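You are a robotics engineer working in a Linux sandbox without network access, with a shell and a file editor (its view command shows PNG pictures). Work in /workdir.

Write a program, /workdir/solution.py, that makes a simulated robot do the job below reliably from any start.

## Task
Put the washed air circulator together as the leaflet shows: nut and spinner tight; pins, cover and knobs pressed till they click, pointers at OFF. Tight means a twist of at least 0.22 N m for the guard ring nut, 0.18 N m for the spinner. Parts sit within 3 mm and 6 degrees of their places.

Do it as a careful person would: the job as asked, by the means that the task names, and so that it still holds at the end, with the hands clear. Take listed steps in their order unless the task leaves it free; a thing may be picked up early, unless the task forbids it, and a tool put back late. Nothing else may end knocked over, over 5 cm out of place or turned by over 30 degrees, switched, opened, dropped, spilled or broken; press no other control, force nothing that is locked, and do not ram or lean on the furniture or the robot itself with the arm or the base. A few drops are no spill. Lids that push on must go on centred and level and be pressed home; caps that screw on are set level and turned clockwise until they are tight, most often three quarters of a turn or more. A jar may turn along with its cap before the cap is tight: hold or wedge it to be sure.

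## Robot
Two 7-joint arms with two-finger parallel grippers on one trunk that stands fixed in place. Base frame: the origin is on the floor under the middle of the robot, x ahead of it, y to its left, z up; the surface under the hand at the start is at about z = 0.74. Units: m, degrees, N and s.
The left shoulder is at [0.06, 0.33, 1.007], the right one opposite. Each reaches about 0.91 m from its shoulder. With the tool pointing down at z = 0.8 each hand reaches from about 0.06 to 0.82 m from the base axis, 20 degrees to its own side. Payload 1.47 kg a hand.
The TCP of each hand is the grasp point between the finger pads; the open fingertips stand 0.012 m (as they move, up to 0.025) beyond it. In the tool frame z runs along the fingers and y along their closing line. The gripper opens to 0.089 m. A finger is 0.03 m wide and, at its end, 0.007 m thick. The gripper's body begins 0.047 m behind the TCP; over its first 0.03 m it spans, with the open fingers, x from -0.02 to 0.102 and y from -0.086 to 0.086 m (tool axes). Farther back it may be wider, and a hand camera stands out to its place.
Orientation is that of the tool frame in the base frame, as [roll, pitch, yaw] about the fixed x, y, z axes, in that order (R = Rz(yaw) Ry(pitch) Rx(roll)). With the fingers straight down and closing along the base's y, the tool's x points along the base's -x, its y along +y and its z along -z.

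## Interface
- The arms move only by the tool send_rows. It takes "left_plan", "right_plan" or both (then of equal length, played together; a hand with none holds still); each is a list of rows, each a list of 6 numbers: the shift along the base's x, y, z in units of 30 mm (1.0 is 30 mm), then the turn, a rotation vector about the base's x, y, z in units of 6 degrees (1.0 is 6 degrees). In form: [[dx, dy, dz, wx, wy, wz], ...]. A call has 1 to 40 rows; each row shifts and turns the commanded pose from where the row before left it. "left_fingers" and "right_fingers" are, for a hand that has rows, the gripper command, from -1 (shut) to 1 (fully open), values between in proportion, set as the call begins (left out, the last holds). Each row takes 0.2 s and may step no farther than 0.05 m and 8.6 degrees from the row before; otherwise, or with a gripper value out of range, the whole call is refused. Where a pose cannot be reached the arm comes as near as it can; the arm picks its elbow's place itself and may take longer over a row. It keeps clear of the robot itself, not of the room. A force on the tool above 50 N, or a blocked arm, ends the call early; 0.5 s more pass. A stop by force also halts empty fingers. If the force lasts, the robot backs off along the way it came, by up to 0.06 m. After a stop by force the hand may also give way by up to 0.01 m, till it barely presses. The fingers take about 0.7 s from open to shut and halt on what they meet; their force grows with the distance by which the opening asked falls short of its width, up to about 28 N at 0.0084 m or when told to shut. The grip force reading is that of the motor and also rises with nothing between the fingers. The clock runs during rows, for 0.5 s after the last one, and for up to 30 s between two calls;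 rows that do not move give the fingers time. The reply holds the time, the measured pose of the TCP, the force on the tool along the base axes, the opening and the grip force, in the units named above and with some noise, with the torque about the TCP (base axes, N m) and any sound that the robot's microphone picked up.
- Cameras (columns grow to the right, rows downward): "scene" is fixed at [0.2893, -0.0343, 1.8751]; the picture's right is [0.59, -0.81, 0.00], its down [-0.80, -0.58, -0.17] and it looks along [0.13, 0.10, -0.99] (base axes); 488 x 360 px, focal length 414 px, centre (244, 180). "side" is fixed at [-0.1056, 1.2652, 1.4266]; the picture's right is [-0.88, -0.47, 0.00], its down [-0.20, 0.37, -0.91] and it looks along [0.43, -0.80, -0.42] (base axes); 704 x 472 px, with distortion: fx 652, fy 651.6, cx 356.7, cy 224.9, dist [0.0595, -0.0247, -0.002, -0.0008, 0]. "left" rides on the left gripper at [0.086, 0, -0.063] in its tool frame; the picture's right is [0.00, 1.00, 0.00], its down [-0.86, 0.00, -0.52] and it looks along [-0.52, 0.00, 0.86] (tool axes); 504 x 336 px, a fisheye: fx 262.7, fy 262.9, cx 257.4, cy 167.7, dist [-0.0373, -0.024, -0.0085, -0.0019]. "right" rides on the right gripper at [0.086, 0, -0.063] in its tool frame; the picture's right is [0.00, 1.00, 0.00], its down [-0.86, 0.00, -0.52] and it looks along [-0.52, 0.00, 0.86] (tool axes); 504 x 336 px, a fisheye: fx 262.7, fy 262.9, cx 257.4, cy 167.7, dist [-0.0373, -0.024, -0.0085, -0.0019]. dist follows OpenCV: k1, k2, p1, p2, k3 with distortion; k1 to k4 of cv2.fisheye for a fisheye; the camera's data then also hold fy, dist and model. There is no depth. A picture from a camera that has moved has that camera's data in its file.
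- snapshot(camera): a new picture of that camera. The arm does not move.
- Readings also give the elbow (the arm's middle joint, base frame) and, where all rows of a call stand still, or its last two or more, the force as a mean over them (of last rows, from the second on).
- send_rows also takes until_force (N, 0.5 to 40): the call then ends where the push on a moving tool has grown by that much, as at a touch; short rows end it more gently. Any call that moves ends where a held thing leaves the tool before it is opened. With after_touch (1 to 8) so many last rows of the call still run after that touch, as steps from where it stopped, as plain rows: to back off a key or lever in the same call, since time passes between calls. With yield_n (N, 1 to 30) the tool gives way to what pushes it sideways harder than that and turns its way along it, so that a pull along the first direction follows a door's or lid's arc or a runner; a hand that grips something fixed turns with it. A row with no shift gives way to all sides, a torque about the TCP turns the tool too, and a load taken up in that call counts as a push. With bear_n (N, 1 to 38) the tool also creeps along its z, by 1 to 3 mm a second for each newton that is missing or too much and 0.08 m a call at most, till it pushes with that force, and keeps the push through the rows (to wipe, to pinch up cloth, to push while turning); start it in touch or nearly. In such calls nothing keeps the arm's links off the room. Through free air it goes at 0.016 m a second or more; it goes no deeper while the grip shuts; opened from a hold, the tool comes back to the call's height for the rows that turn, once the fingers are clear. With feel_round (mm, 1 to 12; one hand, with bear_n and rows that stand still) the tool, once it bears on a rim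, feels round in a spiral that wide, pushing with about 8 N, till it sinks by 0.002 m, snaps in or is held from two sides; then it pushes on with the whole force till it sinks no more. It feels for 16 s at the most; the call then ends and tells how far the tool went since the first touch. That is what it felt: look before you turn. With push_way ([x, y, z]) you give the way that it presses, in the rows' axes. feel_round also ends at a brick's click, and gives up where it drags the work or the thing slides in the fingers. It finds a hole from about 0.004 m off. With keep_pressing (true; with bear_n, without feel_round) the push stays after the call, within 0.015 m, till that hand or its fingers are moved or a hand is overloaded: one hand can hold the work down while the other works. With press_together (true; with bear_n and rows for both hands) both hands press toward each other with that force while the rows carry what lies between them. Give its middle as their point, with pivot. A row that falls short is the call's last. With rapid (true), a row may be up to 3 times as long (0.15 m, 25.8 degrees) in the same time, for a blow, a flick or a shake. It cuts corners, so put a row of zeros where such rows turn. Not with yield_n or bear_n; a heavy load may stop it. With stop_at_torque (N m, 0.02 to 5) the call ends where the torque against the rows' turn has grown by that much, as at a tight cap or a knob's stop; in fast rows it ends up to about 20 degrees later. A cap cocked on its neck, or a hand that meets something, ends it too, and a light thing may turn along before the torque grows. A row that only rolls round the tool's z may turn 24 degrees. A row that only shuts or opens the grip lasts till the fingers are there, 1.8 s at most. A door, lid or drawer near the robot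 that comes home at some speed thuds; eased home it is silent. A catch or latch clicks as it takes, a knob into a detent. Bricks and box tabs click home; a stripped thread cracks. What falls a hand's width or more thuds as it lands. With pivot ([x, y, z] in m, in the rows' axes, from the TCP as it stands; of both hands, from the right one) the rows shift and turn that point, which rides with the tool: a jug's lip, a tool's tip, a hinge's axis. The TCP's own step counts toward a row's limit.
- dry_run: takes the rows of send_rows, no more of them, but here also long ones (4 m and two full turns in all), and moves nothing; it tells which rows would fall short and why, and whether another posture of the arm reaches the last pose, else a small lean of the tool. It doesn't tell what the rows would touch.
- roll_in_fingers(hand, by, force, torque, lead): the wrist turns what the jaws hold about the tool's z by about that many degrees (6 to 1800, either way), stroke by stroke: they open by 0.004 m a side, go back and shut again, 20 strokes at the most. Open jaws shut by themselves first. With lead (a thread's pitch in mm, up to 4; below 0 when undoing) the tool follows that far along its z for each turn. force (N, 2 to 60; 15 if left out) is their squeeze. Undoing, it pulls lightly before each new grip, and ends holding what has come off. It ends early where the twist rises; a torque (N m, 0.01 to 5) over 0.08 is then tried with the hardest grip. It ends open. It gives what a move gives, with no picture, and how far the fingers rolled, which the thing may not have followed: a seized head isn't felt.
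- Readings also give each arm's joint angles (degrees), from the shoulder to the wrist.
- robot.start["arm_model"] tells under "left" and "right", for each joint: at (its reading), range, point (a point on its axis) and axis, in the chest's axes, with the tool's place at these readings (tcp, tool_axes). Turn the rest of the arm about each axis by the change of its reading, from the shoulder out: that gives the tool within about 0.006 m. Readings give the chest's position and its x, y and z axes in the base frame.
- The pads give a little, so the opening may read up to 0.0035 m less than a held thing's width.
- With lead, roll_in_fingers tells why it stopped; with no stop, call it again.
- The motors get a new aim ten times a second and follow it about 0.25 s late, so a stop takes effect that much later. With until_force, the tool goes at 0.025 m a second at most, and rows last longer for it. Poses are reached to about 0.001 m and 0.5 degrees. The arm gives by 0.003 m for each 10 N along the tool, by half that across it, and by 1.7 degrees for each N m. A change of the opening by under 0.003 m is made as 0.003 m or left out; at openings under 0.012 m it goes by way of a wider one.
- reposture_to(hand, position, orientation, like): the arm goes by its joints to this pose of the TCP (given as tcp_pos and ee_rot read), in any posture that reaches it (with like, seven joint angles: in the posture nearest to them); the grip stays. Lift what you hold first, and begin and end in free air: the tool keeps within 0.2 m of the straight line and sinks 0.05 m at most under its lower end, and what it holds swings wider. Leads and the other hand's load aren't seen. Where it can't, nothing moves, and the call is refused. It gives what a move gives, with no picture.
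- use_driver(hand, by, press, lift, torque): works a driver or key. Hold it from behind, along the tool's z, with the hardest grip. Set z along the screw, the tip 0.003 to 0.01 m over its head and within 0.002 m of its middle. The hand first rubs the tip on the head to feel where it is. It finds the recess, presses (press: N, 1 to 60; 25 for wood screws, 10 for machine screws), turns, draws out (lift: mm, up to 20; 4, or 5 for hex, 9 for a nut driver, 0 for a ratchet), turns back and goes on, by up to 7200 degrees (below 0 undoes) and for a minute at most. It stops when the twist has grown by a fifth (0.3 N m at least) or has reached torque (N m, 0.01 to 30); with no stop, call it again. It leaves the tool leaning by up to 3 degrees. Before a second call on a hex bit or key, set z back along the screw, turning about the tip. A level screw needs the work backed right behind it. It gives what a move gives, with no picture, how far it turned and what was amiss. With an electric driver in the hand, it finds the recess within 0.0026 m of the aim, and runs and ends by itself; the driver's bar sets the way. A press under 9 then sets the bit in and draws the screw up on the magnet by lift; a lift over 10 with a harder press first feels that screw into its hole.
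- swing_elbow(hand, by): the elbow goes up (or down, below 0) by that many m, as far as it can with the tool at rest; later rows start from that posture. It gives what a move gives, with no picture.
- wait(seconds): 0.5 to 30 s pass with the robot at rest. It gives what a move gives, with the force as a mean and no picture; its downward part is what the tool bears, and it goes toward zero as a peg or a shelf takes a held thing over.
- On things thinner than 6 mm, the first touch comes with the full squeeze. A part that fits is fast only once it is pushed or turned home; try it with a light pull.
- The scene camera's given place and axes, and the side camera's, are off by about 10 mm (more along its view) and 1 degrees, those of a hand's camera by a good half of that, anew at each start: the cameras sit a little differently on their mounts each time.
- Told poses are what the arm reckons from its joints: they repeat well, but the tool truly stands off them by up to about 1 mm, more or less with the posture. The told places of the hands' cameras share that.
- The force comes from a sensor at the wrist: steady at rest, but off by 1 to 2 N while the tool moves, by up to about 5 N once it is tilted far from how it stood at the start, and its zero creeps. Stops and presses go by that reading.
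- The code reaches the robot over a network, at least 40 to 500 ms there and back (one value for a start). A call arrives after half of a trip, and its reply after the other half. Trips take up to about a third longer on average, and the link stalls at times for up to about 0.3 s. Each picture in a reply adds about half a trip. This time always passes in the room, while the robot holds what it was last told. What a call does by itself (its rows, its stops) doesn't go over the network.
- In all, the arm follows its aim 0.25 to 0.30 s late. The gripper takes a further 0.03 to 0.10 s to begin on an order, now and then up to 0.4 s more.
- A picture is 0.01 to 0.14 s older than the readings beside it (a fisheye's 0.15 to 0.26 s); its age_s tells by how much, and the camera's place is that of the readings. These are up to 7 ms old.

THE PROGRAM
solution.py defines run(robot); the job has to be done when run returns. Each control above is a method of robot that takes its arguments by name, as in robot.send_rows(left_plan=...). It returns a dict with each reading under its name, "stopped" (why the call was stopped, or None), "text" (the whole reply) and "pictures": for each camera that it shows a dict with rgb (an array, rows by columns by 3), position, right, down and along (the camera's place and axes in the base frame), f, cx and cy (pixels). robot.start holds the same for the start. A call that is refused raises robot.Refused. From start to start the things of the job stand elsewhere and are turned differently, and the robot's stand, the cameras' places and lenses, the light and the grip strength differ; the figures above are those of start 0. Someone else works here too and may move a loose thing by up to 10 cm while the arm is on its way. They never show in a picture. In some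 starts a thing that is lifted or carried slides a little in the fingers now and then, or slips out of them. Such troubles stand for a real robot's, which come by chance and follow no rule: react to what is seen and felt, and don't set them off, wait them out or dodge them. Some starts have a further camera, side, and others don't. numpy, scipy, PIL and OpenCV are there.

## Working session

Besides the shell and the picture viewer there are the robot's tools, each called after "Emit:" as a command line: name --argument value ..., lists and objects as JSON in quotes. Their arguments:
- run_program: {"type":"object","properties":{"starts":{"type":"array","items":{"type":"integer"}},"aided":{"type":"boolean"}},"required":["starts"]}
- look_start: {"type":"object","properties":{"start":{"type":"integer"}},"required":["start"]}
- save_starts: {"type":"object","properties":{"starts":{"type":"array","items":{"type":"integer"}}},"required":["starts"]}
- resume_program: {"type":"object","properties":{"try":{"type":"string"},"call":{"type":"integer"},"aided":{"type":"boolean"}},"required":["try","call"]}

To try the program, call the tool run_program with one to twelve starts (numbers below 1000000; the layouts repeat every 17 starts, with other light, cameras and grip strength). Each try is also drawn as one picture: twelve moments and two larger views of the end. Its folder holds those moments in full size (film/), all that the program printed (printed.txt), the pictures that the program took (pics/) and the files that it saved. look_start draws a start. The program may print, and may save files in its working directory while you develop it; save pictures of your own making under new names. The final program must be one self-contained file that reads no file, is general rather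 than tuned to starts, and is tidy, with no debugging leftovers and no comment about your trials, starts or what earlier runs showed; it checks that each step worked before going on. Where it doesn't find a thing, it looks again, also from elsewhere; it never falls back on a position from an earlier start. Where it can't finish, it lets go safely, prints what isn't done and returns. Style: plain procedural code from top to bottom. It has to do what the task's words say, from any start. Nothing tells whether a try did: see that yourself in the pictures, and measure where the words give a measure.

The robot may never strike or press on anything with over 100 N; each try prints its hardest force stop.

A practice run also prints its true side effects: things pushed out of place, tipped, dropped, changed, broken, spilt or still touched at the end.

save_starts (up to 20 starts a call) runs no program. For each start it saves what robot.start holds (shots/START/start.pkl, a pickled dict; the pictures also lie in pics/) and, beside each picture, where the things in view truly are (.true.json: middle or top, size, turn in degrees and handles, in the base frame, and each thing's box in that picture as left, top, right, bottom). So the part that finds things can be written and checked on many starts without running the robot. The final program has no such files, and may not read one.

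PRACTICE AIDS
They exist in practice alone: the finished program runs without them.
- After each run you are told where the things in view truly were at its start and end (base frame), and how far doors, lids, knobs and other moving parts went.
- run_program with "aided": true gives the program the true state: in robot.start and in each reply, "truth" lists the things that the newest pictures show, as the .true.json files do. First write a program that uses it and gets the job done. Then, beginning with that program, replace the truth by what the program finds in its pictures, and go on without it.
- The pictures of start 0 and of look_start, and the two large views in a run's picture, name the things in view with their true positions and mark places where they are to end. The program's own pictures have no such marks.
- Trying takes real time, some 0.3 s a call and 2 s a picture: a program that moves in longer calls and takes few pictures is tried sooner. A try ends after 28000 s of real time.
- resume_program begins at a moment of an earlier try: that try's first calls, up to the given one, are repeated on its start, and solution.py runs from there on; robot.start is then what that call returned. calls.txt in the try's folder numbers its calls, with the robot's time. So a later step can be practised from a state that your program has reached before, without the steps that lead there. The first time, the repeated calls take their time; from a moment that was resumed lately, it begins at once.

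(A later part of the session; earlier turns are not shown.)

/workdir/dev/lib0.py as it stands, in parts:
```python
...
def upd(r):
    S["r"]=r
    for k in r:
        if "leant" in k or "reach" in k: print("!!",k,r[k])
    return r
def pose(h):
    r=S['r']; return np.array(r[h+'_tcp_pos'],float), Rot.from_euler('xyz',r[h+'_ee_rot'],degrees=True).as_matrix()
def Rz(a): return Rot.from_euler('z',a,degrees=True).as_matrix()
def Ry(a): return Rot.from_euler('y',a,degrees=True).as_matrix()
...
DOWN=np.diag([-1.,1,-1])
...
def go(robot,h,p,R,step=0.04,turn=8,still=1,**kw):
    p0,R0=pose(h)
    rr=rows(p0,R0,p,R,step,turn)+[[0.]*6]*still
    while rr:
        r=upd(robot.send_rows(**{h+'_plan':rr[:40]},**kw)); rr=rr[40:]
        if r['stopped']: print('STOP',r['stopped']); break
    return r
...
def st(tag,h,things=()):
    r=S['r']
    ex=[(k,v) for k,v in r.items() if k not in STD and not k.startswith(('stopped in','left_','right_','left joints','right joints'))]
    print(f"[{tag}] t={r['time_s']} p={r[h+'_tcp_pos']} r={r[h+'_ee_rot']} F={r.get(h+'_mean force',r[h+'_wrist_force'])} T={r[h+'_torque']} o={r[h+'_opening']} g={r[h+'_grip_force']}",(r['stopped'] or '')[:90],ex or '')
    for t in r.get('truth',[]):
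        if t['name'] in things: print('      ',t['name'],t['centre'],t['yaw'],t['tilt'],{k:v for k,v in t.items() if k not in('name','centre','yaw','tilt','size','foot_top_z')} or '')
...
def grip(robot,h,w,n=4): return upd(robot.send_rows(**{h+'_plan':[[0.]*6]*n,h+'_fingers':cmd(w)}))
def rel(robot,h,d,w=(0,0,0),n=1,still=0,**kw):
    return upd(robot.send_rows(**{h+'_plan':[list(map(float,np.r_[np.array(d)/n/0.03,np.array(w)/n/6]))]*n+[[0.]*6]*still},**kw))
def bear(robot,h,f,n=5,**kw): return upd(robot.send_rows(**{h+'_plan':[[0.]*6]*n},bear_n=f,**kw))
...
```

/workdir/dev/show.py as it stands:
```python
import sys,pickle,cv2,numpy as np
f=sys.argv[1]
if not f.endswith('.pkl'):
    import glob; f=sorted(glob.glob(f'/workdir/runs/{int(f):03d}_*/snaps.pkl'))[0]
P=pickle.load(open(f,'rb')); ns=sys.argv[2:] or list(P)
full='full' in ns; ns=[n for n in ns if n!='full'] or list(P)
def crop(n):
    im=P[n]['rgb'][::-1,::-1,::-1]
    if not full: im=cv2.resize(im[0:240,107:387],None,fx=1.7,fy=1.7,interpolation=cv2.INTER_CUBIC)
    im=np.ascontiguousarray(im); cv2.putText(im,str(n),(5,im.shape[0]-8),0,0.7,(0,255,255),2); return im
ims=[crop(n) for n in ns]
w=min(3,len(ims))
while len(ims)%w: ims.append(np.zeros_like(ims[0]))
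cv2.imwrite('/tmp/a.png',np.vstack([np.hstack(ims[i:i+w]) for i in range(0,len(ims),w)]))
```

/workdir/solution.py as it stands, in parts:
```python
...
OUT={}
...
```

```bash
cd /workdir; cat dev/lib0.py > solution.py; cat >> solution.py <<'E'
def err(h,p,R):
    p0,R0=pose(h); return np.round((p0-p)*1000,1), np.round(Rot.from_matrix(R0@R.T).as_rotvec(degrees=True),2)
def run(robot):
    upd(robot.start); h='right'
    go(robot,'left',[0.4,0.45,1.0],Rz(90)@DOWN)
    grip(robot,h,0)
    for p,R in (([0.36,0.14,0.95],DOWN),([0.45,-0.1,0.85],Rz(-120)@DOWN),([0.36,0.14,0.85],Rz(-30)@Ry(-15)@DOWN)):
        go(robot,h,[p[0],p[1],0.96],R)
        go(robot,h,p,R,still=0); print('move',*err(h,p,R))
        for i in range(2): upd(robot.wait(seconds=0.5)); print(' wait',*err(h,p,R))
        for i in range(3): go(robot,h,p,R,still=0); print(' corr',*err(h,p,R))
    P=[0.36,0.14,0.795]
    go(robot,h,P,DOWN); go(robot,h,P,DOWN); st('a',h)
    bear(robot,h,20,8); st('bear',h)
    upd(robot.wait(seconds=1)); st('wait',h)
    rel(robot,h,[0,0,0],n=2); st('still',h)
    rel(robot,h,[0,0,0.02],still=2); st('up20',h)
    go(robot,h,P,DOWN); go(robot,h,P,DOWN); st('a',h)
    rel(robot,h,[0,0,-0.01],n=10,until_force=3); st('touch',h)
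    for i in range(4): rel(robot,h,[0,0,-0.003],still=2); st('down3',h)
    upd(robot.wait(seconds=2)); st('wait',h)
    for i in range(2): rel(robot,h,[-0.001,-0.0015,0],still=2); st('side',h)
    rel(robot,h,[0,0,0.03],still=2); st('up30',h)
    go(robot,h,P,DOWN); go(robot,h,P,DOWN); st('a',h)
    bear(robot,h,25,15,yield_n=1); st('bear yield',h)
    rel(robot,h,[0,0,0.03],still=2); st('up30',h)
    go(robot,h,P,DOWN); go(robot,h,P,DOWN); st('a',h)
    rel(robot,h,[0,0,-0.01],n=10,until_force=3); st('touch',h)
    bear(robot,h,25,10,push_way=[-0.15,-0.25,-1]); st('bear way',h)
    rel(robot,h,[0,0,0.03],still=2); st('up30',h)
    go(robot,h,P,DOWN); go(robot,h,P,DOWN); st('a',h)
    rel(robot,h,[0,0,-0.03],n=20,until_force=25,yield_n=1); st('until yield',h)
    rel(robot,h,[0,0,0.03],still=2); st('up30',h)
    go(robot,h,P,DOWN); go(robot,h,P,DOWN); st('a',h)
    rel(robot,h,[0,0,-0.03],n=20,until_force=25); st('until',h)
    upd(robot.wait(seconds=1)); st('wait',h)
    rel(robot,h,[0,0,0.03],still=2); st('up30',h)
E
```

```text
(no output)
```

Emit:
run_program --starts '[0]' --aided true

```text
start 0: the program ran to its end; ended at 103 s after 58 calls; force stops 0; side effects: none; picture: runs/008_start0/film.png
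truly, at the start (base frame, m): fan body middle [0.445, 0.14, 0.82], turned -90.0 degrees; rear guard middle [0.477, 0.487, 0.764], turned -90.0 degrees; fan impeller middle [0.369, 0.341, 0.757], turned -90.0 degrees; front guard middle [0.483, -0.203, 0.771], turned -90.0 degrees; guard ring nut middle [0.545, -0.03, 0.751], turned -90.0 degrees; spinner middle [0.463, -0.045, 0.753], turned -95.0 degrees; centre cover middle [0.398, -0.03, 0.753], turned -90.0 degrees; locking pin middle [0.293, -0.158, 0.753], turned 59.0 degrees; locking pin middle [0.322, -0.234, 0.751], turned -13.0 degrees; locking pin middle [0.342, -0.276, 0.751], turned -55.0 degrees; control knob middle [0.346, 0.0, 0.752], turned -90.0 degrees; control knob middle [0.312, -0.109, 0.752], turned -136.0 degrees; guard tray middle [0.44, -0.145, 0.75], turned -90.0 degrees; fan leaflet middle [0.705, -0.01, 0.873], turned -90.0 degrees; blade tray middle [0.44, 0.425, 0.746], turned -90.0 degrees
truly, at the end (base frame, m): fan body middle [0.445, 0.14, 0.82], turned -90.0 degrees; rear guard middle [0.477, 0.487, 0.764], turned -90.0 degrees; fan impeller middle [0.369, 0.341, 0.757], turned -90.0 degrees; front guard middle [0.483, -0.203, 0.771], turned -90.0 degrees; guard ring nut middle [0.545, -0.03, 0.751], turned -90.0 degrees; spinner middle [0.463, -0.045, 0.753], turned -95.0 degrees; centre cover middle [0.398, -0.03, 0.753], turned -90.0 degrees; locking pin middle [0.293, -0.158, 0.753], turned 59.0 degrees; locking pin middle [0.322, -0.234, 0.751], turned -13.0 degrees; locking pin middle [0.342, -0.276, 0.751], turned -55.0 degrees; control knob middle [0.346, 0.0, 0.752], turned -90.0 degrees; control knob middle [0.312, -0.109, 0.752], turned -136.0 degrees; blade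 tray middle [0.44, 0.425, 0.746], turned -90.0 degrees; guard tray middle [0.44, -0.145, 0.75], turned -90.0 degrees; fan leaflet middle [0.705, -0.01, 0.873], turned -90.0 degrees
-0.15, -0.1] o=0.0 g=21.8  
[wait] t=63.2 p=[0.3608, 0.1417, 0.7904] r=[-180.0, 0.0, -179.6] F=[-4.41, -7.64, 22.29] T=[-0.28, 0.42, 0.17] o=0.0 g=20.1  
[side] t=64.7 p=[0.3609, 0.1416, 0.7904] r=[179.7, 0.0, -179.5] F=[-2.27, -3.85, 20.14] T=[-0.2, 0.37, 0.04] o=0.0 g=19.2  
[side] t=66.2 p=[0.3608, 0.1415, 0.7904] r=[179.5, 0.1, -179.5] F=[-1.05, -2.5, 19.06] T=[-0.15, 0.3, 0.06] o=0.0 g=18.8  
[up30] t=67.7 p=[0.3581, 0.1371, 0.8085] r=[-180.0, 0.1, -179.6] F=[-0.15, -0.05, 0.42] T=[-0.04, 0.0, 0.0] o=0.0 g=19.0  
[a] t=70.4 p=[0.3605, 0.1404, 0.7948] r=[-179.8, -0.1, 179.9] F=[-0.1, 0.0, 0.3] T=[0.0, -0.01, 0.02] o=0.0 g=18.8  
[bear yield] t=74.2 p=[0.3599, 0.1405, 0.7902] r=[-180.0, 0.0, 180.0] F=[-1.32, -1.94, 21.08] T=[0.09, 0.35, 0.09] o=0.0 g=19.7  
[up30] t=75.7 p=[0.3558, 0.1338, 0.803] r=[-179.0, -0.7, -180.0] F=[0.0, -0.18, 0.25] T=[0.02, -0.02, 0.0] o=0.0 g=18.8  
[a] t=78.3 p=[0.3602, 0.1396, 0.7953] r=[179.7, 0.2, 180.0] F=[-0.2, -0.2, 0.5] T=[0.04, -0.03, 0.0] o=0.0 g=18.9  
[touch] t=80.8 p=[0.36, 0.14, 0.7904] r=[179.8, 0.1, 180.0] F=[0.1, -0.6, 0.7] T=[0.03, 0.03, 0.0] o=0.0 g=18.9 stopped in row 8 (right hand): the force on the tool changed by as much as was asked; the  
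[bear way] t=83.7 p=[0.3599, 0.1398, 0.7905] r=[179.2, 0.2, 180.0] F=[-1.31, -4.77, 23.44] T=[-0.19, 0.43, 0.02] o=0.0 g=19.0  
[up30] t=85.2 p=[0.3576, 0.1352, 0.8034] r=[179.7, 0.2, 180.0] F=[0.09, 0.08, 0.46] T=[-0.03, -0.01, 0.01] o=0.0 g=18.4  
[a] t=87.8 p=[0.3598, 0.1402, 0.795] r=[-180.0, -0.2, 180.0] F=[0.1, -0.1, 0.4] T=[0.02, 0.01, 0.01] o=0.0 g=18.8  
[until yield] t=91.6 p=[0.3597, 0.1398, 0.7905] r=[-180.0, 0.0, 179.9] F=[0.0, 0.1, 0.8] T=[-0.04, -0.04, 0.0] o=0.0 g=18.7 stopped in row 15 (right hand): the force on the tool changed by as much as was asked; the 
[up30] t=93.1 p=[0.3603, 0.1399, 0.8199] r=[-180.0, 0.0, -180.0] F=[-0.27, -0.02, 0.46] T=[0.0, -0.02, 0.01] o=0.0 g=18.9  
[a] t=95.7 p=[0.3606, 0.1398, 0.7953] r=[-180.0, -0.1, -180.0] F=[-0.2, 0.2, 0.1] T=[-0.03, -0.03, -0.01] o=0.0 g=18.7  
[until] t=99.0 p=[0.3609, 0.1403, 0.7903] r=[-180.0, -0.1, -180.0] F=[-0.3, -0.5, 1.8] T=[0.0, 0.0, 0.01] o=0.0 g=19.2 stopped in row 12 (right hand): the force on the tool changed by as much as was asked; the 
[wait] t=100.9 p=[0.361, 0.1402, 0.7903] r=[-180.0, -0.1, -180.0] F=[-0.09, -0.12, 0.57] T=[0.02, -0.01, 0.01] o=0.0 g=19.0  
[up30] t=102.5 p=[0.3607, 0.1394, 0.8202] r=[-180.0, -0.1, -180.0] F=[0.06, -0.11, 0.49] T=[0.0, 0.04, 0.0] o=0.0 g=18.5
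```

```bash
cd /workdir; cut -c1-220 runs/008_start0/printed.txt | sed 's/ o=0.0 g=[0-9.]*//' | head -42
```

```text
move [0.3 0.2 0.4] [-0.  0. -0.]
 wait [0.2 0.3 0.4] [-0.  0. -0.]
 wait [0.2 0.3 0.4] [-0.  0. -0.]
 corr [0.2 0.3 0.4] [-0.  0. -0.]
 corr [-0.7 -0.3 -0.7] [-0.  0. -0.]
 corr [0.2 0.1 0.4] [-0.  0. -0.]
move [ 0.9  0.  -0.4] [-0.06 -0.31 -0.3 ]
 wait [ 0.7 -0.3 -0.2] [-0.06 -0.31 -0.3 ]
 wait [ 0.7 -0.3 -0.3] [-0.06 -0.31 -0.3 ]
 corr [-0.5  0.5 -0.2] [-0.4   0.11  0.2 ]
 corr [ 0.4 -0.4  0. ] [ 0.31 -0.06  0.2 ]
 corr [-0.4  0.4  0. ] [-0.02  0.36 -0.3 ]
move [0.2 0.5 0.1] [-0.18 -0.13  0.07]
 wait [ 0.1 -0.1 -0.4] [-0.27 -0.08  0.05]
 wait [ 0.1 -0.1 -0.5] [-0.27 -0.08  0.05]
 corr [ 0.   0.  -0.1] [ 0.15  0.26 -0.  ]
 corr [ 0.2  0.1 -0.1] [ 0.05 -0.49  0.08]
 corr [-0.1  0.3 -0.1] [ 0.15  0.26 -0.  ]
[a] t=42.3 p=[0.36, 0.1398, 0.7948] r=[-180.0, 0.1, 179.9] F=[0.1, -0.1, 0.2] T=[0.01, 0.0, 0.01]  
[bear] t=44.8 p=[0.3606, 0.141, 0.7903] r=[-180.0, 0.0, 179.9] F=[-2.62, -6.05, 16.31] T=[-0.18, 0.37, 0.16]  
[wait] t=46.7 p=[0.3607, 0.1411, 0.7903] r=[-180.0, 0.0, 180.0] F=[-3.22, -6.12, 18.66] T=[-0.12, 0.37, 0.02]  
[still] t=48.0 p=[0.3607, 0.1411, 0.7903] r=[-180.0, 0.0, 179.9] F=[-3.14, -5.93, 18.59] T=[-0.15, 0.39, 0.12]  
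[up20] t=49.5 p=[0.3596, 0.1397, 0.7999] r=[-180.0, 0.1, 179.9] F=[0.04, 0.07, 0.24] T=[-0.03, 0.02, 0.02]  
[a] t=52.0 p=[0.3609, 0.1405, 0.7949] r=[-180.0, 0.1, -179.6] F=[0.3, 0.0, 0.1] T=[0.0, 0.03, 0.01]  
[touch] t=54.2 p=[0.3604, 0.1405, 0.7905] r=[-180.0, 0.0, -179.6] F=[-0.2, 0.1, 0.5] T=[-0.01, -0.04, 0.01] stopped in row 7 (right hand): the force on the tool changed by as much as was asked; the  
[down3] t=55.8 p=[0.3605, 0.1406, 0.7905] r=[-180.0, 0.0, -179.6] F=[-1.42, -2.41, 5.93] T=[-0.06, 0.09, 0.05]  
[down3] t=57.3 p=[0.3605, 0.1407, 0.7905] r=[-180.0, 0.0, -179.6] F=[-2.91, -5.28, 11.89] T=[-0.12, 0.2, 0.08]  
[down3] t=58.8 p=[0.3608, 0.1411, 0.7903] r=[-180.0, 0.0, -179.6] F=[-4.32, -7.98, 17.76] T=[-0.18, 0.3, 0.1]  
[down3] t=60.3 p=[0.3609, 0.1414, 0.7902] r=[-180.0, 0.0, -179.5] F=[-4.25, -9.12, 22.69] T=[-0.24, -0.15, -0.1]  
[wait] t=63.2 p=[0.3608, 0.1417, 0.7904] r=[-180.0, 0.0, -179.6] F=[-4.41, -7.64, 22.29] T=[-0.28, 0.42, 0.17]  
[side] t=64.7 p=[0.3609, 0.1416, 0.7904] r=[179.7, 0.0, -179.5] F=[-2.27, -3.85, 20.14] T=[-0.2, 0.37, 0.04]  
[side] t=66.2 p=[0.3608, 0.1415, 0.7904] r=[179.5, 0.1, -179.5] F=[-1.05, -2.5, 19.06] T=[-0.15, 0.3, 0.06]  
[up30] t=67.7 p=[0.3581, 0.1371, 0.8085] r=[-180.0, 0.1, -179.6] F=[-0.15, -0.05, 0.42] T=[-0.04, 0.0, 0.0]  
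[a] t=70.4 p=[0.3605, 0.1404, 0.7948] r=[-179.8, -0.1, 179.9] F=[-0.1, 0.0, 0.3] T=[0.0, -0.01, 0.02]  
[bear yield] t=74.2 p=[0.3599, 0.1405, 0.7902] r=[-180.0, 0.0, 180.0] F=[-1.32, -1.94, 21.08] T=[0.09, 0.35, 0.09]  
[up30] t=75.7 p=[0.3558, 0.1338, 0.803] r=[-179.0, -0.7, -180.0] F=[0.0, -0.18, 0.25] T=[0.02, -0.02, 0.0]  
[a] t=78.3 p=[0.3602, 0.1396, 0.7953] r=[179.7, 0.2, 180.0] F=[-0.2, -0.2, 0.5] T=[0.04, -0.03, 0.0]  
[touch] t=80.8 p=[0.36, 0.14, 0.7904] r=[179.8, 0.1, 180.0] F=[0.1, -0.6, 0.7] T=[0.03, 0.03, 0.0] stopped in row 8 (right hand): the force on the tool changed by as much as was asked; the  
[bear way] t=83.7 p=[0.3599, 0.1398, 0.7905] r=[179.2, 0.2, 180.0] F=[-1.31, -4.77, 23.44] T=[-0.19, 0.43, 0.02]  
[up30] t=85.2 p=[0.3576, 0.1352, 0.8034] r=[179.7, 0.2, 180.0] F=[0.09, 0.08, 0.46] T=[-0.03, -0.01, 0.01]  
[a] t=87.8 p=[0.3598, 0.1402, 0.795] r=[-180.0, -0.2, 180.0] F=[0.1, -0.1, 0.4] T=[0.02, 0.01, 0.01]  
[until yield] t=91.6 p=[0.3597, 0.1398, 0.7905] r=[-180.0, 0.0, 179.9] F=[0.0, 0.1, 0.8] T=[-0.04, -0.04, 0.0] stopped in row 15 (right hand): the force on the tool changed by as much as was asked; the 
```

```bash
cd /workdir; cat > dev/lib1.py <<'E'
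import numpy as np, cv2, pickle, time
from scipy.spatial.transform import Rotation as Rot
S={}; AIM={}; OUT={}
DOWN=np.diag([-1.,1,-1])
def Rz(a): return Rot.from_euler('z',a,degrees=True).as_matrix()
def ori(yaw,pitch=0): return Rz(yaw)@Rot.from_euler('y',pitch,degrees=True).as_matrix()@DOWN
def upd(r):
    S['r']=r
    for k in r:
        if 'leant' in k or 'reach' in k or k=='heard': print('!!',k,r[k])
    return r
def pose(h):
    r=S['r']; return np.array(r[h+'_tcp_pos'],float), Rot.from_euler('xyz',r[h+'_ee_rot'],degrees=True).as_matrix()
def init(robot):
    S['robot']=robot; upd(robot.start)
    for h in ('left','right'): AIM[h]=pose(h)
def go(h,p,R=None,step=0.04,turn=8,still=0,free=True,**kw):
    p0,R0=AIM[h]; R=R0 if R is None else R; p=np.array(p,float)
    d=p-p0; w=Rot.from_matrix(R@R0.T).as_rotvec(degrees=True)
    n=max(1,int(np.ceil(max(np.linalg.norm(d)/step,np.linalg.norm(w)/turn))))
    rr=[list(map(float,np.r_[d/n/0.03,w/n/6]))]*n+[[0.]*6]*still
    while rr:
        r=upd(S['robot'].send_rows(**{h+'_plan':rr[:40]},**kw)); rr=rr[40:]
        if r['stopped']: break
    AIM[h]=(p,R)
    if r['stopped'] or (free and np.linalg.norm(pose(h)[0]-p)>0.0015): AIM[h]=pose(h)
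    return r
def by(h,d,**kw): return go(h,AIM[h][0]+d,**kw)
def spin(h,a,**kw): return go(h,AIM[h][0],Rz(a)@AIM[h][1],**kw)
def cmd(w): return float(np.clip(w/0.0888*2-1,-1,1))
def grip(h,w,n=1): return upd(S['robot'].send_rows(**{h+'_plan':[[0.]*6]*n,h+'_fingers':cmd(w)}))
def bear(h,f,n=5,**kw):
    r=upd(S['robot'].send_rows(**{h+'_plan':[[0.]*6]*n},bear_n=f,**kw)); AIM[h]=pose(h); return r
def snap(h,name):
    r=S['robot'].snapshot(camera=h); p=r['pictures'][h]; p['read']={k:v for k,v in S['r'].items() if k!='pictures'}; p['truth']=r.get('truth'); OUT[name]=p
    pickle.dump(OUT,open('snaps.pkl','wb'))
STD={'stopped','text','time_s','chest position','chest axes','truth','pictures','arm_model','stops so far','heard'}
def st(tag,h,things=()):
    r=S['r']
    ex=[(k,v) for k,v in r.items() if k not in STD and not k.startswith(('stopped in','left_','right_','left joints','right joints'))]
    print(f"[{tag}] t={r['time_s']} p={r[h+'_tcp_pos']} r={r[h+'_ee_rot']} F={r.get(h+'_mean force',r[h+'_wrist_force'])} T={r[h+'_torque']} o={r[h+'_opening']}",(r['stopped'] or '')[:70],ex or '',
       *[f"| {t['name']} {t['centre']} {t['yaw']} {t['tilt']}" for t in r.get('truth',[]) if t['name'] in things])
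E
cat dev/lib1.py > solution.py; cat >> solution.py <<'E'
def run(robot):
    init(robot); h='left'; K=('rear guard',)
    go('right',[0.45,-0.25,1.0],ori(-90))
    a=np.radians(135); off=0.086*np.array([np.cos(a),np.sin(a),0]); R=ori(45)
    g=np.array([0.4725,0.487,0.785-0.009+0.025])+off
    go(h,g+[0,0,0.15],R); grip(h,0.02); go(h,g+[0,0,0.02]); snap(h,'above'); go(h,g,step=0.005,until_force=4); st('at',h,K)
    grip(h,0); st('grip',h,K); snap(h,'grip')
    by(h,[0,0,0.02],step=0.005); by(h,[0,0,0.16],still=2); st('lift',h,K)
    t=g+[0.47-0.4725,0.14-0.487,0.841-0.744]
    go(h,t+[0,0,0.075],still=2); st('over',h,K); snap(h,'over')
    go(h,t+[0,0,0.022],step=0.01,still=2); st('near',h,K); snap(h,'near')
    for i in range(3):
        go(h,t+[0,0,-0.004],step=0.002,until_force=3); st('down',h,K)
    snap(h,'down')
    grip(h,0.02); st('open',h,K); by(h,[0,0,0.06]); st('up',h,K); snap(h,'up')
    go(h,[0.47,0.14,1.0],ori(90,15),still=2); snap(h,'top')
E
```

```text
(no output)
```

Emit:
run_program --starts '[0]' --aided true

```text
start 0: the program ran to its end; ended at 39 s after 23 calls; force stops 0; side effects: none; picture: runs/009_start0/film.png
truly, at the start (base frame, m): fan body middle [0.445, 0.14, 0.82], turned -90.0 degrees; rear guard middle [0.477, 0.487, 0.764], turned -90.0 degrees; fan impeller middle [0.369, 0.341, 0.757], turned -90.0 degrees; front guard middle [0.483, -0.203, 0.771], turned -90.0 degrees; guard ring nut middle [0.545, -0.03, 0.751], turned -90.0 degrees; spinner middle [0.463, -0.045, 0.753], turned -95.0 degrees; centre cover middle [0.398, -0.03, 0.753], turned -90.0 degrees; locking pin middle [0.293, -0.158, 0.753], turned 59.0 degrees; locking pin middle [0.322, -0.234, 0.751], turned -13.0 degrees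; locking pin middle [0.342, -0.276, 0.751], turned -55.0 degrees; control knob middle [0.346, 0.0, 0.752], turned -90.0 degrees; control knob middle [0.312, -0.109, 0.752], turned -136.0 degrees; guard tray middle [0.44, -0.145, 0.75], turned -90.0 degrees; fan leaflet middle [0.705, -0.01, 0.873], turned -90.0 degrees; blade tray middle [0.44, 0.425, 0.746], turned -90.0 degrees
truly, at the end (base frame, m): fan body middle [0.445, 0.14, 0.82], turned -90.0 degrees; rear guard middle [0.416, 0.495, 0.764], turned -89.0 degrees; fan impeller middle [0.369, 0.341, 0.757], turned -90.0 degrees; front guard middle [0.483, -0.203, 0.771], turned -90.0 degrees; guard ring nut middle [0.545, -0.03, 0.751], turned -90.0 degrees; spinner middle [0.463, -0.045, 0.753], turned -95.0 degrees; centre cover middle [0.398, -0.03, 0.753], turned -90.0 degrees; locking pin middle [0.293, -0.158, 0.753], turned 59.0 degrees; locking pin middle [0.322, -0.234, 0.751], turned -13.0 degrees; locking pin middle [0.342, -0.276, 0.751], turned -55.0 degrees; control knob middle [0.346, 0.0, 0.752], turned -90.0 degrees; control knob middle [0.312, -0.109, 0.752], turned -136.0 degrees; guard tray middle [0.44, -0.145, 0.75], turned -90.0 degrees; fan leaflet middle [0.705, -0.01, 0.873], turned -90.0 degrees; blade tray middle [0.44, 0.425, 0.746], turned -90.0 degrees
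[at] t=13.8 p=[0.4123, 0.5473, 0.8013] r=[-179.9, 0.1, -135.0] F=[0.1, 0.0, 0.0] T=[0.0, 0.02, 0.0] o=0.0196   | rear guard [0.416, 0.495, 0.764] -89.0 0
[grip] t=15.1 p=[0.4121, 0.5474, 0.8011] r=[-179.9, 0.1, -135.0] F=[0.0, -0.1, -0.04] T=[0.01, 0.0, 0.0] o=0.0   | rear guard [0.416, 0.495, 0.764] -89.0 0
[lift] t=19.8 p=[0.4118, 0.5475, 0.9816] r=[-179.9, 0.1, -135.0] F=[-0.16, 0.14, 0.14] T=[-0.04, 0.02, 0.01] o=0.0   | rear guard [0.416, 0.495, 0.764] -89.0 0
[over] t=23.0 p=[0.4099, 0.1997, 0.9733] r=[-179.9, 0.1, -135.0] F=[0.07, -0.2, 0.05] T=[-0.02, -0.01, 0.0] o=0.0   | rear guard [0.416, 0.495, 0.764] -89.0 0
[near] t=26.1 p=[0.4095, 0.2001, 0.9202] r=[-179.9, 0.1, -135.0] F=[0.05, 0.12, 0.01] T=[-0.02, -0.01, 0.01] o=0.0   | rear guard [0.416, 0.495, 0.764] -89.0 0
[down] t=30.3 p=[0.4098, 0.2, 0.8933] r=[180.0, 0.1, -135.0] F=[-0.1, 0.3, 0.0] T=[-0.05, -0.01, 0.0] o=0.0   | rear guard [0.416, 0.495, 0.764] -89.0 0
[down] t=31.5 p=[0.41, 0.2, 0.8936] r=[-179.9, 0.1, -135.0] F=[-0.1, 0.21, 0.0] T=[-0.05, -0.01, 0.01] o=0.0   | rear guard [0.416, 0.495, 0.764] -89.0 0
[down] t=32.6 p=[0.4099, 0.2, 0.8935] r=[-179.9, 0.1, -135.0] F=[-0.11, 0.24, 0.0] T=[-0.04, 0.01, 0.01] o=0.0   | rear guard [0.416, 0.495, 0.764] -89.0 0
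[open] t=34.4 p=[0.4099, 0.2, 0.8935] r=[-179.9, 0.1, -135.0] F=[-0.08, 0.22, -0.01] T=[-0.05, -0.02, 0.01] o=0.02   | rear guard [0.416, 0.495, 0.764] -89.0 0
[up] t=35.7 p=[0.4094, 0.1998, 0.9533] r=[-179.9, 0.1, -135.0] F=[0.0, 0.1, 0.0] T=[-0.02, 0.01, 0.0] o=0.02   | rear guard [0.416, 0.495, 0.764] -89.0 0
```

```bash
cd /workdir; python3 dev/show.py 9 full
```

```text
(no output)
```

View /tmp/a.png

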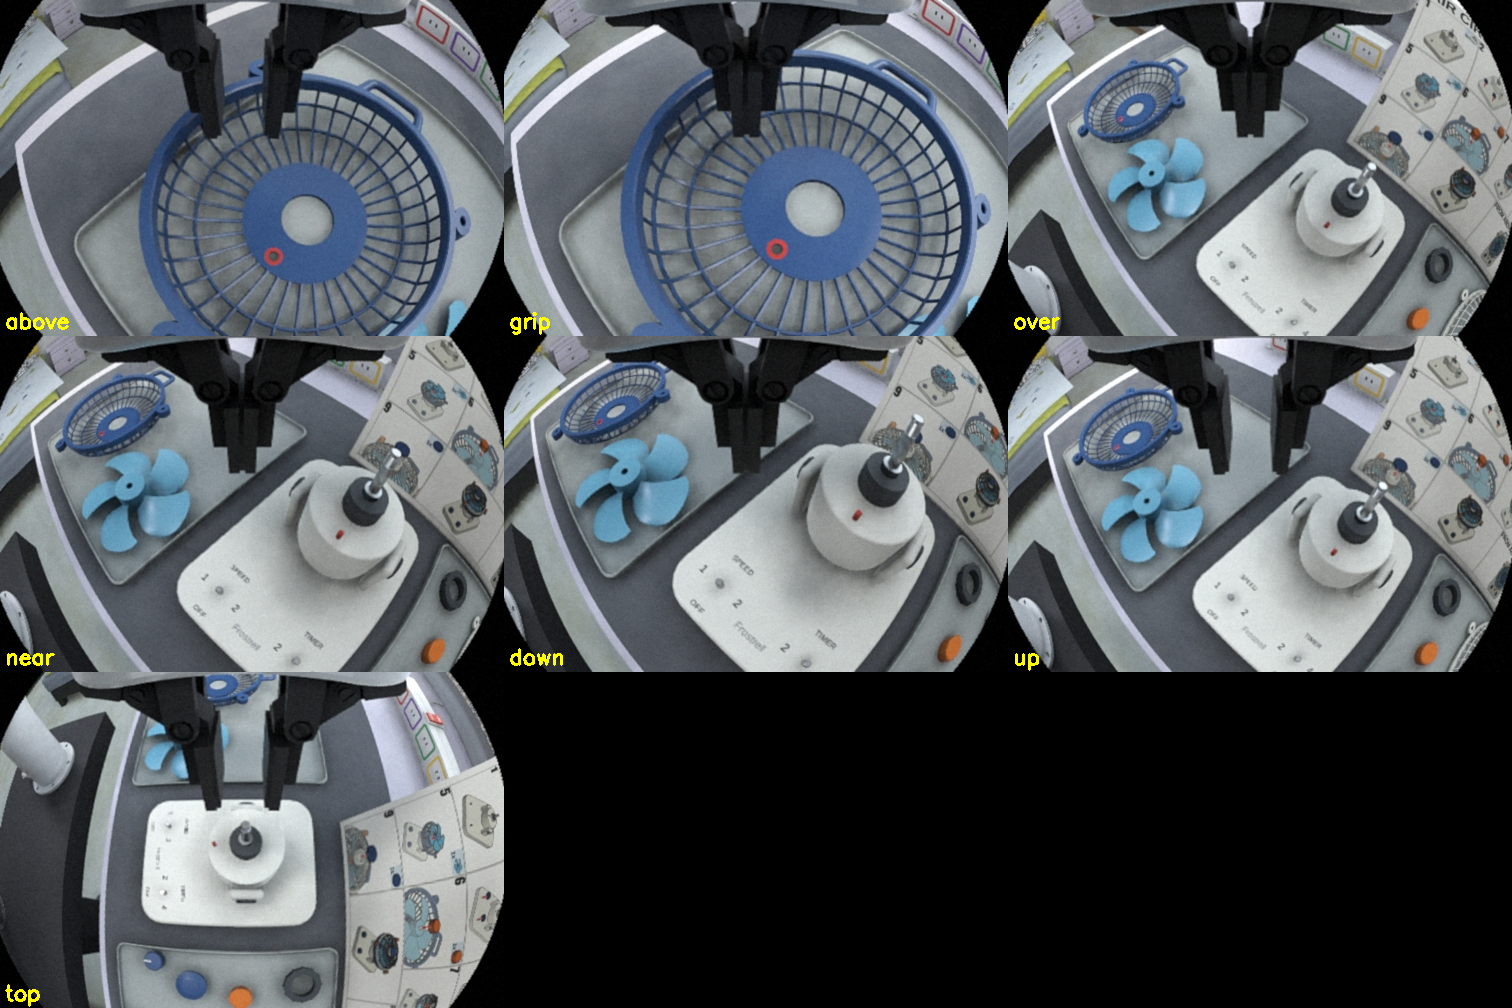

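```bash
cd /workdir; cat >> dev/lib1.py <<'E'
def truth(name,h=None):
    r=S['robot'].snapshot(camera=h or 'scene')
    return [t for t in r['truth'] if t['name']==name]
E
cat dev/lib1.py > solution.py; cat >> solution.py <<'E'
def run(robot):
    init(robot); h='left'; K=('rear guard',)
    go('right',[0.45,-0.25,1.0],ori(-90))
    c=np.array([0.4725,0.487,0.785-0.009+0.025]); yaw=0
    for i in range(2):
        a=np.radians(135+yaw); off=0.086*np.array([np.cos(a),np.sin(a),0]); R=ori(45+yaw)
        g=c+off
        if i==0: go(h,g+[0,0,0.15],R); grip(h,0.02)
        go(h,g+[0,0,0.02],R); t=truth(K[0],h)[0]; yaw=t['yaw']+90; c[:2]=np.array(t['centre'][:2])-0.0043*Rz(yaw)[:2,0]
    go(h,g,step=0.005,until_force=4); st('at',h,K)
    grip(h,0); st('grip',h,K); snap(h,'grip')
    by(h,[0,0,0.02],step=0.005); by(h,[0,0,0.16],still=2); st('lift',h,K)
    t=np.array([0.47,0.14,c[2]+0.841-0.744])+Rz(-yaw)@off
    go(h,t+[0,0,0.075],ori(45),still=2); st('over',h,K); snap(h,'over')
    go(h,t+[0,0,0.022],step=0.01,still=2); st('near',h,K); snap(h,'near')
    for i in range(3):
        go(h,t+[0,0,-0.004],step=0.002,until_force=3); st('down',h,K)
    snap(h,'down')
    grip(h,0.02); st('open',h,K); by(h,[0,0,0.06]); st('up',h,K); snap(h,'up')
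    go(h,[0.47,0.14,1.0],ori(90,15),still=2); snap(h,'top')
E
cat > dev/res.sh <<'E'
d=$(ls -d /workdir/runs/$(printf %03d $1)_* | head -1); cut -c1-${2:-240} $d/printed.txt
E
```

```text
(no output)
```

Emit:
run_program --starts '[0]' --aided true

```text
start 0: the program ran to its end; ended at 43 s after 25 calls; force stops 0; side effects: none; picture: runs/010_start0/film.png
truly, at the start (base frame, m): fan body middle [0.445, 0.14, 0.82], turned -90.0 degrees; rear guard middle [0.477, 0.487, 0.764], turned -90.0 degrees; fan impeller middle [0.369, 0.341, 0.757], turned -90.0 degrees; front guard middle [0.483, -0.203, 0.771], turned -90.0 degrees; guard ring nut middle [0.545, -0.03, 0.751], turned -90.0 degrees; spinner middle [0.463, -0.045, 0.753], turned -95.0 degrees; centre cover middle [0.398, -0.03, 0.753], turned -90.0 degrees; locking pin middle [0.293, -0.158, 0.753], turned 59.0 degrees; locking pin middle [0.322, -0.234, 0.751], turned -13.0 degrees; locking pin middle [0.342, -0.276, 0.751], turned -55.0 degrees; control knob middle [0.346, 0.0, 0.752], turned -90.0 degrees; control knob middle [0.312, -0.109, 0.752], turned -136.0 degrees; guard tray middle [0.44, -0.145, 0.75], turned -90.0 degrees; fan leaflet middle [0.705, -0.01, 0.873], turned -90.0 degrees; blade tray middle [0.44, 0.425, 0.746], turned -90.0 degrees
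truly, at the end (base frame, m): fan body middle [0.445, 0.14, 0.82], turned -90.0 degrees; rear guard middle [0.474, 0.14, 0.86], turned -90.0 degrees; fan impeller middle [0.369, 0.341, 0.757], turned -90.0 degrees; front guard middle [0.483, -0.203, 0.771], turned -90.0 degrees; guard ring nut middle [0.545, -0.03, 0.751], turned -90.0 degrees; spinner middle [0.463, -0.045, 0.753], turned -95.0 degrees; centre cover middle [0.398, -0.03, 0.753], turned -90.0 degrees; locking pin middle [0.293, -0.158, 0.753], turned 59.0 degrees; locking pin middle [0.322, -0.234, 0.751], turned -13.0 degrees; locking pin middle [0.342, -0.276, 0.751], turned -55.0 degrees; control knob middle [0.346, 0.0, 0.752], turned -90.0 degrees; control knob middle [0.312, -0.109, 0.752], turned -136.0 degrees; guard tray middle [0.44, -0.145, 0.75], turned -90.0 degrees; fan leaflet middle [0.705, -0.01, 0.873], turned -90.0 degrees; blade tray middle [0.44, 0.425, 0.746], turned -90.0 degrees
[at] t=15.8 p=[0.4112, 0.5484, 0.8001] r=[-179.9, -0.1, -135.1] F=[0.0, 0.1, -0.2] T=[-0.01, 0.0, 0.01] o=0.0196   | rear guard [0.477, 0.487, 0.764] -90.0 0
[grip] t=17.1 p=[0.4112, 0.5482, 0.8012] r=[179.6, 0.0, -135.1] F=[-0.04, 0.05, -0.19] T=[0.0, -0.01, 0.02] o=0.0075   | rear guard [0.476, 0.488, 0.764] -90.0 0
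[lift] t=21.8 p=[0.4109, 0.5481, 0.9809] r=[179.9, 0.0, -135.0] F=[-0.24, 0.05, -0.3] T=[0.01, 0.1, 0.01] o=0.0075   | rear guard [0.476, 0.488, 0.944] -90.0 0
[over] t=24.9 p=[0.4082, 0.2008, 0.9728] r=[179.9, -0.1, -135.0] F=[0.24, -0.44, -0.76] T=[0.02, 0.06, 0.0] o=0.0075   | rear guard [0.473, 0.14, 0.936] -90.0 0
[near] t=28.0 p=[0.408, 0.2011, 0.9202] r=[179.9, 0.0, -135.0] F=[-0.04, 0.17, -0.58] T=[0.0, 0.03, 0.01] o=0.0075   | rear guard [0.473, 0.14, 0.883] -90.0 0
[down] t=32.5 p=[0.4092, 0.2007, 0.897] r=[179.8, 0.0, -135.0] F=[-0.4, 0.6, 0.7] T=[-0.04, 0.01, 0.0] o=0.0075 stopped in row 14 (left hand): the force on the tool changed by as muc  | rear guard [0.474, 0.14, 0.86] -90.0 0
[down] t=34.1 p=[0.4088, 0.2012, 0.8963] r=[-179.9, 0.0, -135.0] F=[-0.3, 0.3, -0.1] T=[-0.02, 0.0, 0.0] o=0.0075 stopped in row 2 (left hand): the force on the tool changed by as much  | rear guard [0.474, 0.14, 0.861] -90.0 1
[down] t=35.7 p=[0.4091, 0.2009, 0.8962] r=[-179.8, 0.1, -135.0] F=[0.0, 0.3, 0.5] T=[-0.04, 0.03, 0.01] o=0.0075 stopped in row 2 (left hand): the force on the tool changed by as much  | rear guard [0.474, 0.14, 0.861] -90.0 1
[open] t=37.5 p=[0.4092, 0.2008, 0.8962] r=[179.7, 0.2, -135.0] F=[0.15, 0.16, 0.1] T=[-0.03, 0.04, 0.0] o=0.02   | rear guard [0.474, 0.14, 0.86] -90.0 0
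[up] t=38.8 p=[0.4085, 0.2009, 0.9562] r=[179.8, 0.2, -134.9] F=[0.1, -0.1, -0.1] T=[0.02, 0.02, 0.01] o=0.02   | rear guard [0.474, 0.14, 0.86] -90.0 0
```

```bash
cd /workdir; python3 dev/show.py 10 full; tail -3 runs/010*/calls.txt
```

```text
23 39.2 s snapshot
24 41.9 s send_rows
25 42.3 s snapshot
```

View /tmp/a.png

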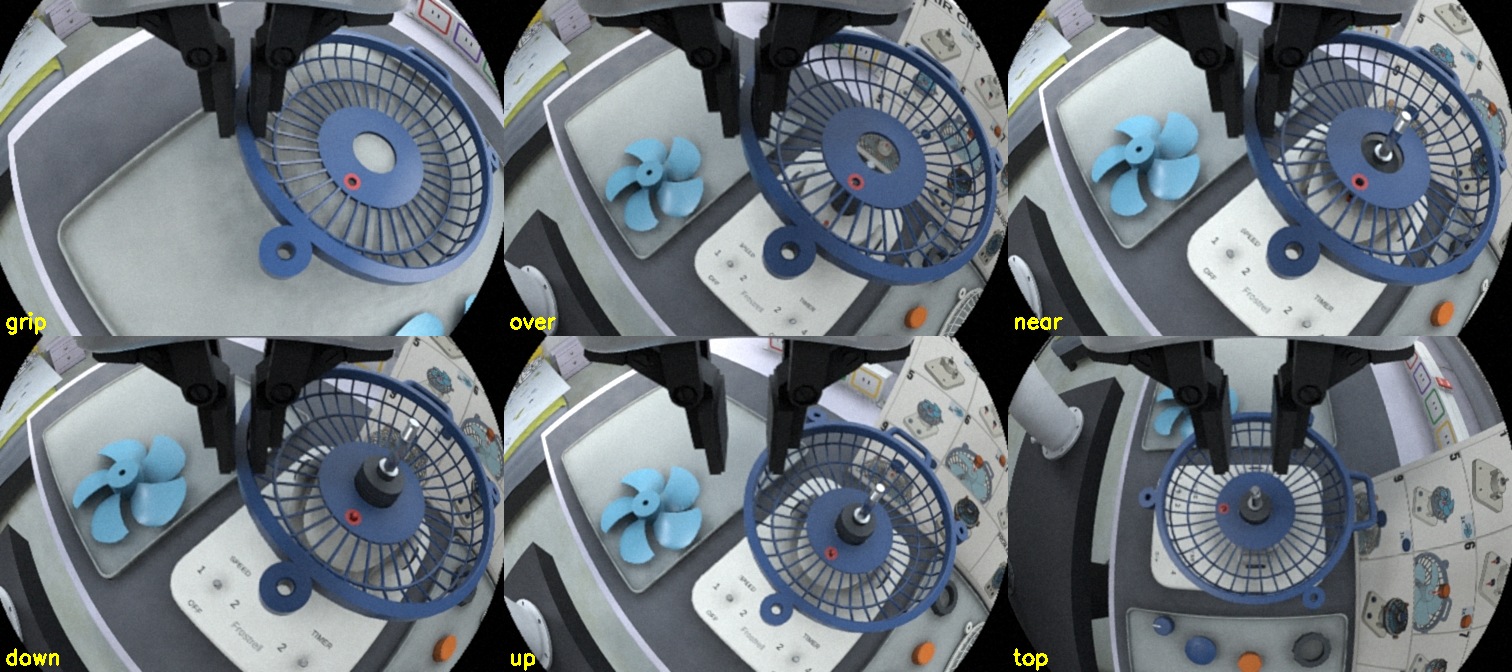

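```bash
cd /workdir; cat dev/lib1.py > solution.py; cat >> solution.py <<'E'
def run(robot):
    init(robot); h='right'; K=('guard ring nut',)
    go('left',[0.42,0.42,1.0],ori(90))
    R=ori(-20)
    go(h,[0.545,-0.03,0.9],R); grip(h,0.062); go(h,[0.545,-0.03,0.80])
    c=truth(K[0],h)[0]['centre']; go(h,[c[0],c[1],0.769],step=0.005,until_force=4); st('at',h,K)
    grip(h,0); st('grip',h,K); snap(h,'grip')
    by(h,[0,0,0.18]); go(h,[0.47,0.14,0.95],ori(0)); go(h,[0.47,0.14,0.895],step=0.01,still=2); st('over',h,K); snap(h,'over')
    go(h,[0.47,0.14,0.86],step=0.002,until_force=3); st('touch',h,K); snap(h,'touch')
    for i in range(5):
        r=upd(robot.send_rows(right_plan=[[0,0,0,0,0,-2.]]*5,bear_n=4,stop_at_torque=0.15)); AIM[h]=pose(h); st('turn',h,K)
    grip(h,0.06); st('open',h,K); snap(h,'open')
    spin(h,90); spin(h,60)
    for i in range(3):
        r=upd(robot.roll_in_fingers(hand=h,by=360,force=25,torque=0.3,lead=3)); AIM[h]=pose(h); st('roll',h,K)
    snap(h,'rolled')
E
```

```text
(no output)
```

Emit:
resume_program --try "010_start0" --call 24 --aided true

```text
start 0: the program ran to its end; ended at 178 s after 27 calls; force stops 0; side effects: none; picture: runs/011_start0/film.png
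truly, at the start (base frame, m): fan body middle [0.445, 0.14, 0.82], turned -90.0 degrees; rear guard middle [0.477, 0.487, 0.764], turned -90.0 degrees; fan impeller middle [0.369, 0.341, 0.757], turned -90.0 degrees; front guard middle [0.483, -0.203, 0.771], turned -90.0 degrees; guard ring nut middle [0.545, -0.03, 0.751], turned -90.0 degrees; spinner middle [0.463, -0.045, 0.753], turned -95.0 degrees; centre cover middle [0.398, -0.03, 0.753], turned -90.0 degrees; locking pin middle [0.293, -0.158, 0.753], turned 59.0 degrees; locking pin middle [0.322, -0.234, 0.751], turned -13.0 degrees; locking pin middle [0.342, -0.276, 0.751], turned -55.0 degrees; control knob middle [0.346, 0.0, 0.752], turned -90.0 degrees; control knob middle [0.312, -0.109, 0.752], turned -136.0 degrees; guard tray middle [0.44, -0.145, 0.75], turned -90.0 degrees; fan leaflet middle [0.705, -0.01, 0.873], turned -90.0 degrees; blade tray middle [0.44, 0.425, 0.746], turned -90.0 degrees
truly, at the end (base frame, m): fan body middle [0.445, 0.14, 0.82], turned -91.0 degrees; rear guard middle [0.474, 0.14, 0.86], turned -91.0 degrees; fan impeller middle [0.369, 0.341, 0.757], turned -90.0 degrees; front guard middle [0.483, -0.203, 0.771], turned -90.0 degrees; guard ring nut middle [0.47, 0.139, 0.852], turned -54.0 degrees; spinner middle [0.463, -0.045, 0.753], turned -95.0 degrees; centre cover middle [0.398, -0.03, 0.753], turned -90.0 degrees; locking pin middle [0.293, -0.158, 0.753], turned 59.0 degrees; locking pin middle [0.323, -0.232, 0.751], turned 70.0 degrees; locking pin middle [0.344, -0.275, 0.751], turned 29.0 degrees; control knob middle [0.346, 0.0, 0.752], turned -90.0 degrees; control knob middle [0.312, -0.109, 0.752], turned -136.0 degrees; blade tray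 middle [0.44, 0.425, 0.746], turned -90.0 degrees; fan leaflet middle [0.705, -0.01, 0.873], turned -90.0 degrees; guard tray middle [0.44, -0.145, 0.75], turned -90.0 degrees
[at] t=53.1 p=[0.5446, -0.0304, 0.7697] r=[-179.8, 0.1, 160.0] F=[0.1, 0.0, 0.2] T=[-0.01, 0.01, 0.01] o=0.062   | guard ring nut [0.545, -0.03, 0.751] -90.0 0
[grip] t=54.9 p=[0.5446, -0.0304, 0.7698] r=[-179.8, 0.1, 160.0] F=[0.02, -0.02, 0.31] T=[0.01, -0.01, 0.01] o=0.0491   | guard ring nut [0.545, -0.031, 0.751] -90.0 0
[over] t=62.1 p=[0.4692, 0.1398, 0.8951] r=[-180.0, 0.0, 179.7] F=[0.02, 0.19, -0.1] T=[-0.03, 0.02, 0.01] o=0.0491   | guard ring nut [0.469, 0.14, 0.876] -71.0 0
[touch] t=65.8 p=[0.4698, 0.1401, 0.8761] r=[-179.9, 0.1, 179.7] F=[0.3, 0.5, 0.5] T=[-0.06, 0.02, 0.01] o=0.0491 stopped in row 12 (right hand): the force on the tool changed by as mu  | guard ring nut [0.47, 0.14, 0.857] -71.0 0
[turn] t=68.4 p=[0.4699, 0.1401, 0.8759] r=[-179.9, 0.0, 119.9] F=[1.7, 0.9, 3.9] T=[-0.1, 0.11, 0.05] o=0.0491   | guard ring nut [0.47, 0.14, 0.857] -131.0 0
[turn] t=70.5 p=[0.4699, 0.1399, 0.8757] r=[-179.8, -0.3, 59.6] F=[1.0, 1.1, 3.0] T=[-0.06, 0.0, -0.01] o=0.0491   | guard ring nut [0.47, 0.14, 0.857] 169.0 0
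[turn] t=72.3 p=[0.4698, 0.1402, 0.8755] r=[-179.7, -0.1, -0.3] F=[0.3, 0.3, 4.7] T=[-0.06, -0.03, 0.04] o=0.0491   | guard ring nut [0.47, 0.14, 0.857] 109.0 0
[turn] t=74.3 p=[0.4699, 0.1402, 0.8753] r=[-179.9, 0.1, -60.2] F=[0.7, 1.1, 4.0] T=[0.07, -0.17, 0.05] o=0.0491   | guard ring nut [0.47, 0.14, 0.856] 49.0 0
[turn] t=76.2 p=[0.4698, 0.1402, 0.875] r=[-179.8, 0.2, -120.4] F=[0.4, 0.9, 4.8] T=[-0.07, 0.03, 0.04] o=0.0488   | guard ring nut [0.47, 0.14, 0.856] -11.0 0
[open] t=77.9 p=[0.4698, 0.1401, 0.8749] r=[-179.8, 0.2, -120.6] F=[0.13, 0.25, 0.42] T=[-0.02, 0.02, 0.0] o=0.0601   | guard ring nut [0.47, 0.14, 0.856] -12.0 0
[roll] t=114.2 p=[0.4694, 0.1401, 0.8718] r=[179.3, 0.0, 29.7] F=[-0.04, 0.15, 0.36] T=[-0.02, -0.02, 0.01] o=0.0728  [('fingers rolled', 360.0), ('strokes', 4)] | guard ring nut [0.47, 0.14, 0.855] -13.0 0
[roll] t=145.3 p=[0.47, 0.1404, 0.8711] r=[179.8, 0.0, 29.7] F=[0.02, 0.25, 0.19] T=[-0.06, -0.02, 0.02] o=0.0724  [('fingers rolled', 360.0), ('strokes', 4)] | guard ring nut [0.47, 0.14, 0.854] -14.0 0
[roll] t=177.1 p=[0.47, 0.1388, 0.8689] r=[179.4, -0.2, -129.3] F=[-0.12, -0.03, 0.86] T=[-0.02, -0.02, 0.01] o=0.0716  [('fingers rolled', 360.0), ('strokes', 5)] | guard ring nut [0.47, 0.139, 0.852] -54.0 0
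```

```bash
cd /workdir; bash dev/res.sh 11 200 | head -9; python3 dev/show.py 11; tail -3 runs/011*/calls.txt
```

```text
[at] t=53.1 p=[0.5446, -0.0304, 0.7697] r=[-179.8, 0.1, 160.0] F=[0.1, 0.0, 0.2] T=[-0.01, 0.01, 0.01] o=0.062   | guard ring nut [0.545, -0.03, 0.751] -90.0 0
[grip] t=54.9 p=[0.5446, -0.0304, 0.7698] r=[-179.8, 0.1, 160.0] F=[0.02, -0.02, 0.31] T=[0.01, -0.01, 0.01] o=0.0491   | guard ring nut [0.545, -0.031, 0.751] -90.0 0
[over] t=62.1 p=[0.4692, 0.1398, 0.8951] r=[-180.0, 0.0, 179.7] F=[0.02, 0.19, -0.1] T=[-0.03, 0.02, 0.01] o=0.0491   | guard ring nut [0.469, 0.14, 0.876] -71.0 0
[touch] t=65.8 p=[0.4698, 0.1401, 0.8761] r=[-179.9, 0.1, 179.7] F=[0.3, 0.5, 0.5] T=[-0.06, 0.02, 0.01] o=0.0491 stopped in row 12 (right hand): the force on the tool changed by as mu  | guard ring n
[turn] t=68.4 p=[0.4699, 0.1401, 0.8759] r=[-179.9, 0.0, 119.9] F=[1.7, 0.9, 3.9] T=[-0.1, 0.11, 0.05] o=0.0491   | guard ring nut [0.47, 0.14, 0.857] -131.0 0
[turn] t=70.5 p=[0.4699, 0.1399, 0.8757] r=[-179.8, -0.3, 59.6] F=[1.0, 1.1, 3.0] T=[-0.06, 0.0, -0.01] o=0.0491   | guard ring nut [0.47, 0.14, 0.857] 169.0 0
[turn] t=72.3 p=[0.4698, 0.1402, 0.8755] r=[-179.7, -0.1, -0.3] F=[0.3, 0.3, 4.7] T=[-0.06, -0.03, 0.04] o=0.0491   | guard ring nut [0.47, 0.14, 0.857] 109.0 0
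[turn] t=74.3 p=[0.4699, 0.1402, 0.8753] r=[-179.9, 0.1, -60.2] F=[0.7, 1.1, 4.0] T=[0.07, -0.17, 0.05] o=0.0491   | guard ring nut [0.47, 0.14, 0.856] 49.0 0
[turn] t=76.2 p=[0.4698, 0.1402, 0.875] r=[-179.8, 0.2, -120.4] F=[0.4, 0.9, 4.8] T=[-0.07, 0.03, 0.04] o=0.0488   | guard ring nut [0.47, 0.14, 0.856] -11.0 0
49 145.3 s roll_in_fingers
50 177.1 s roll_in_fingers
51 177.5 s snapshot
```

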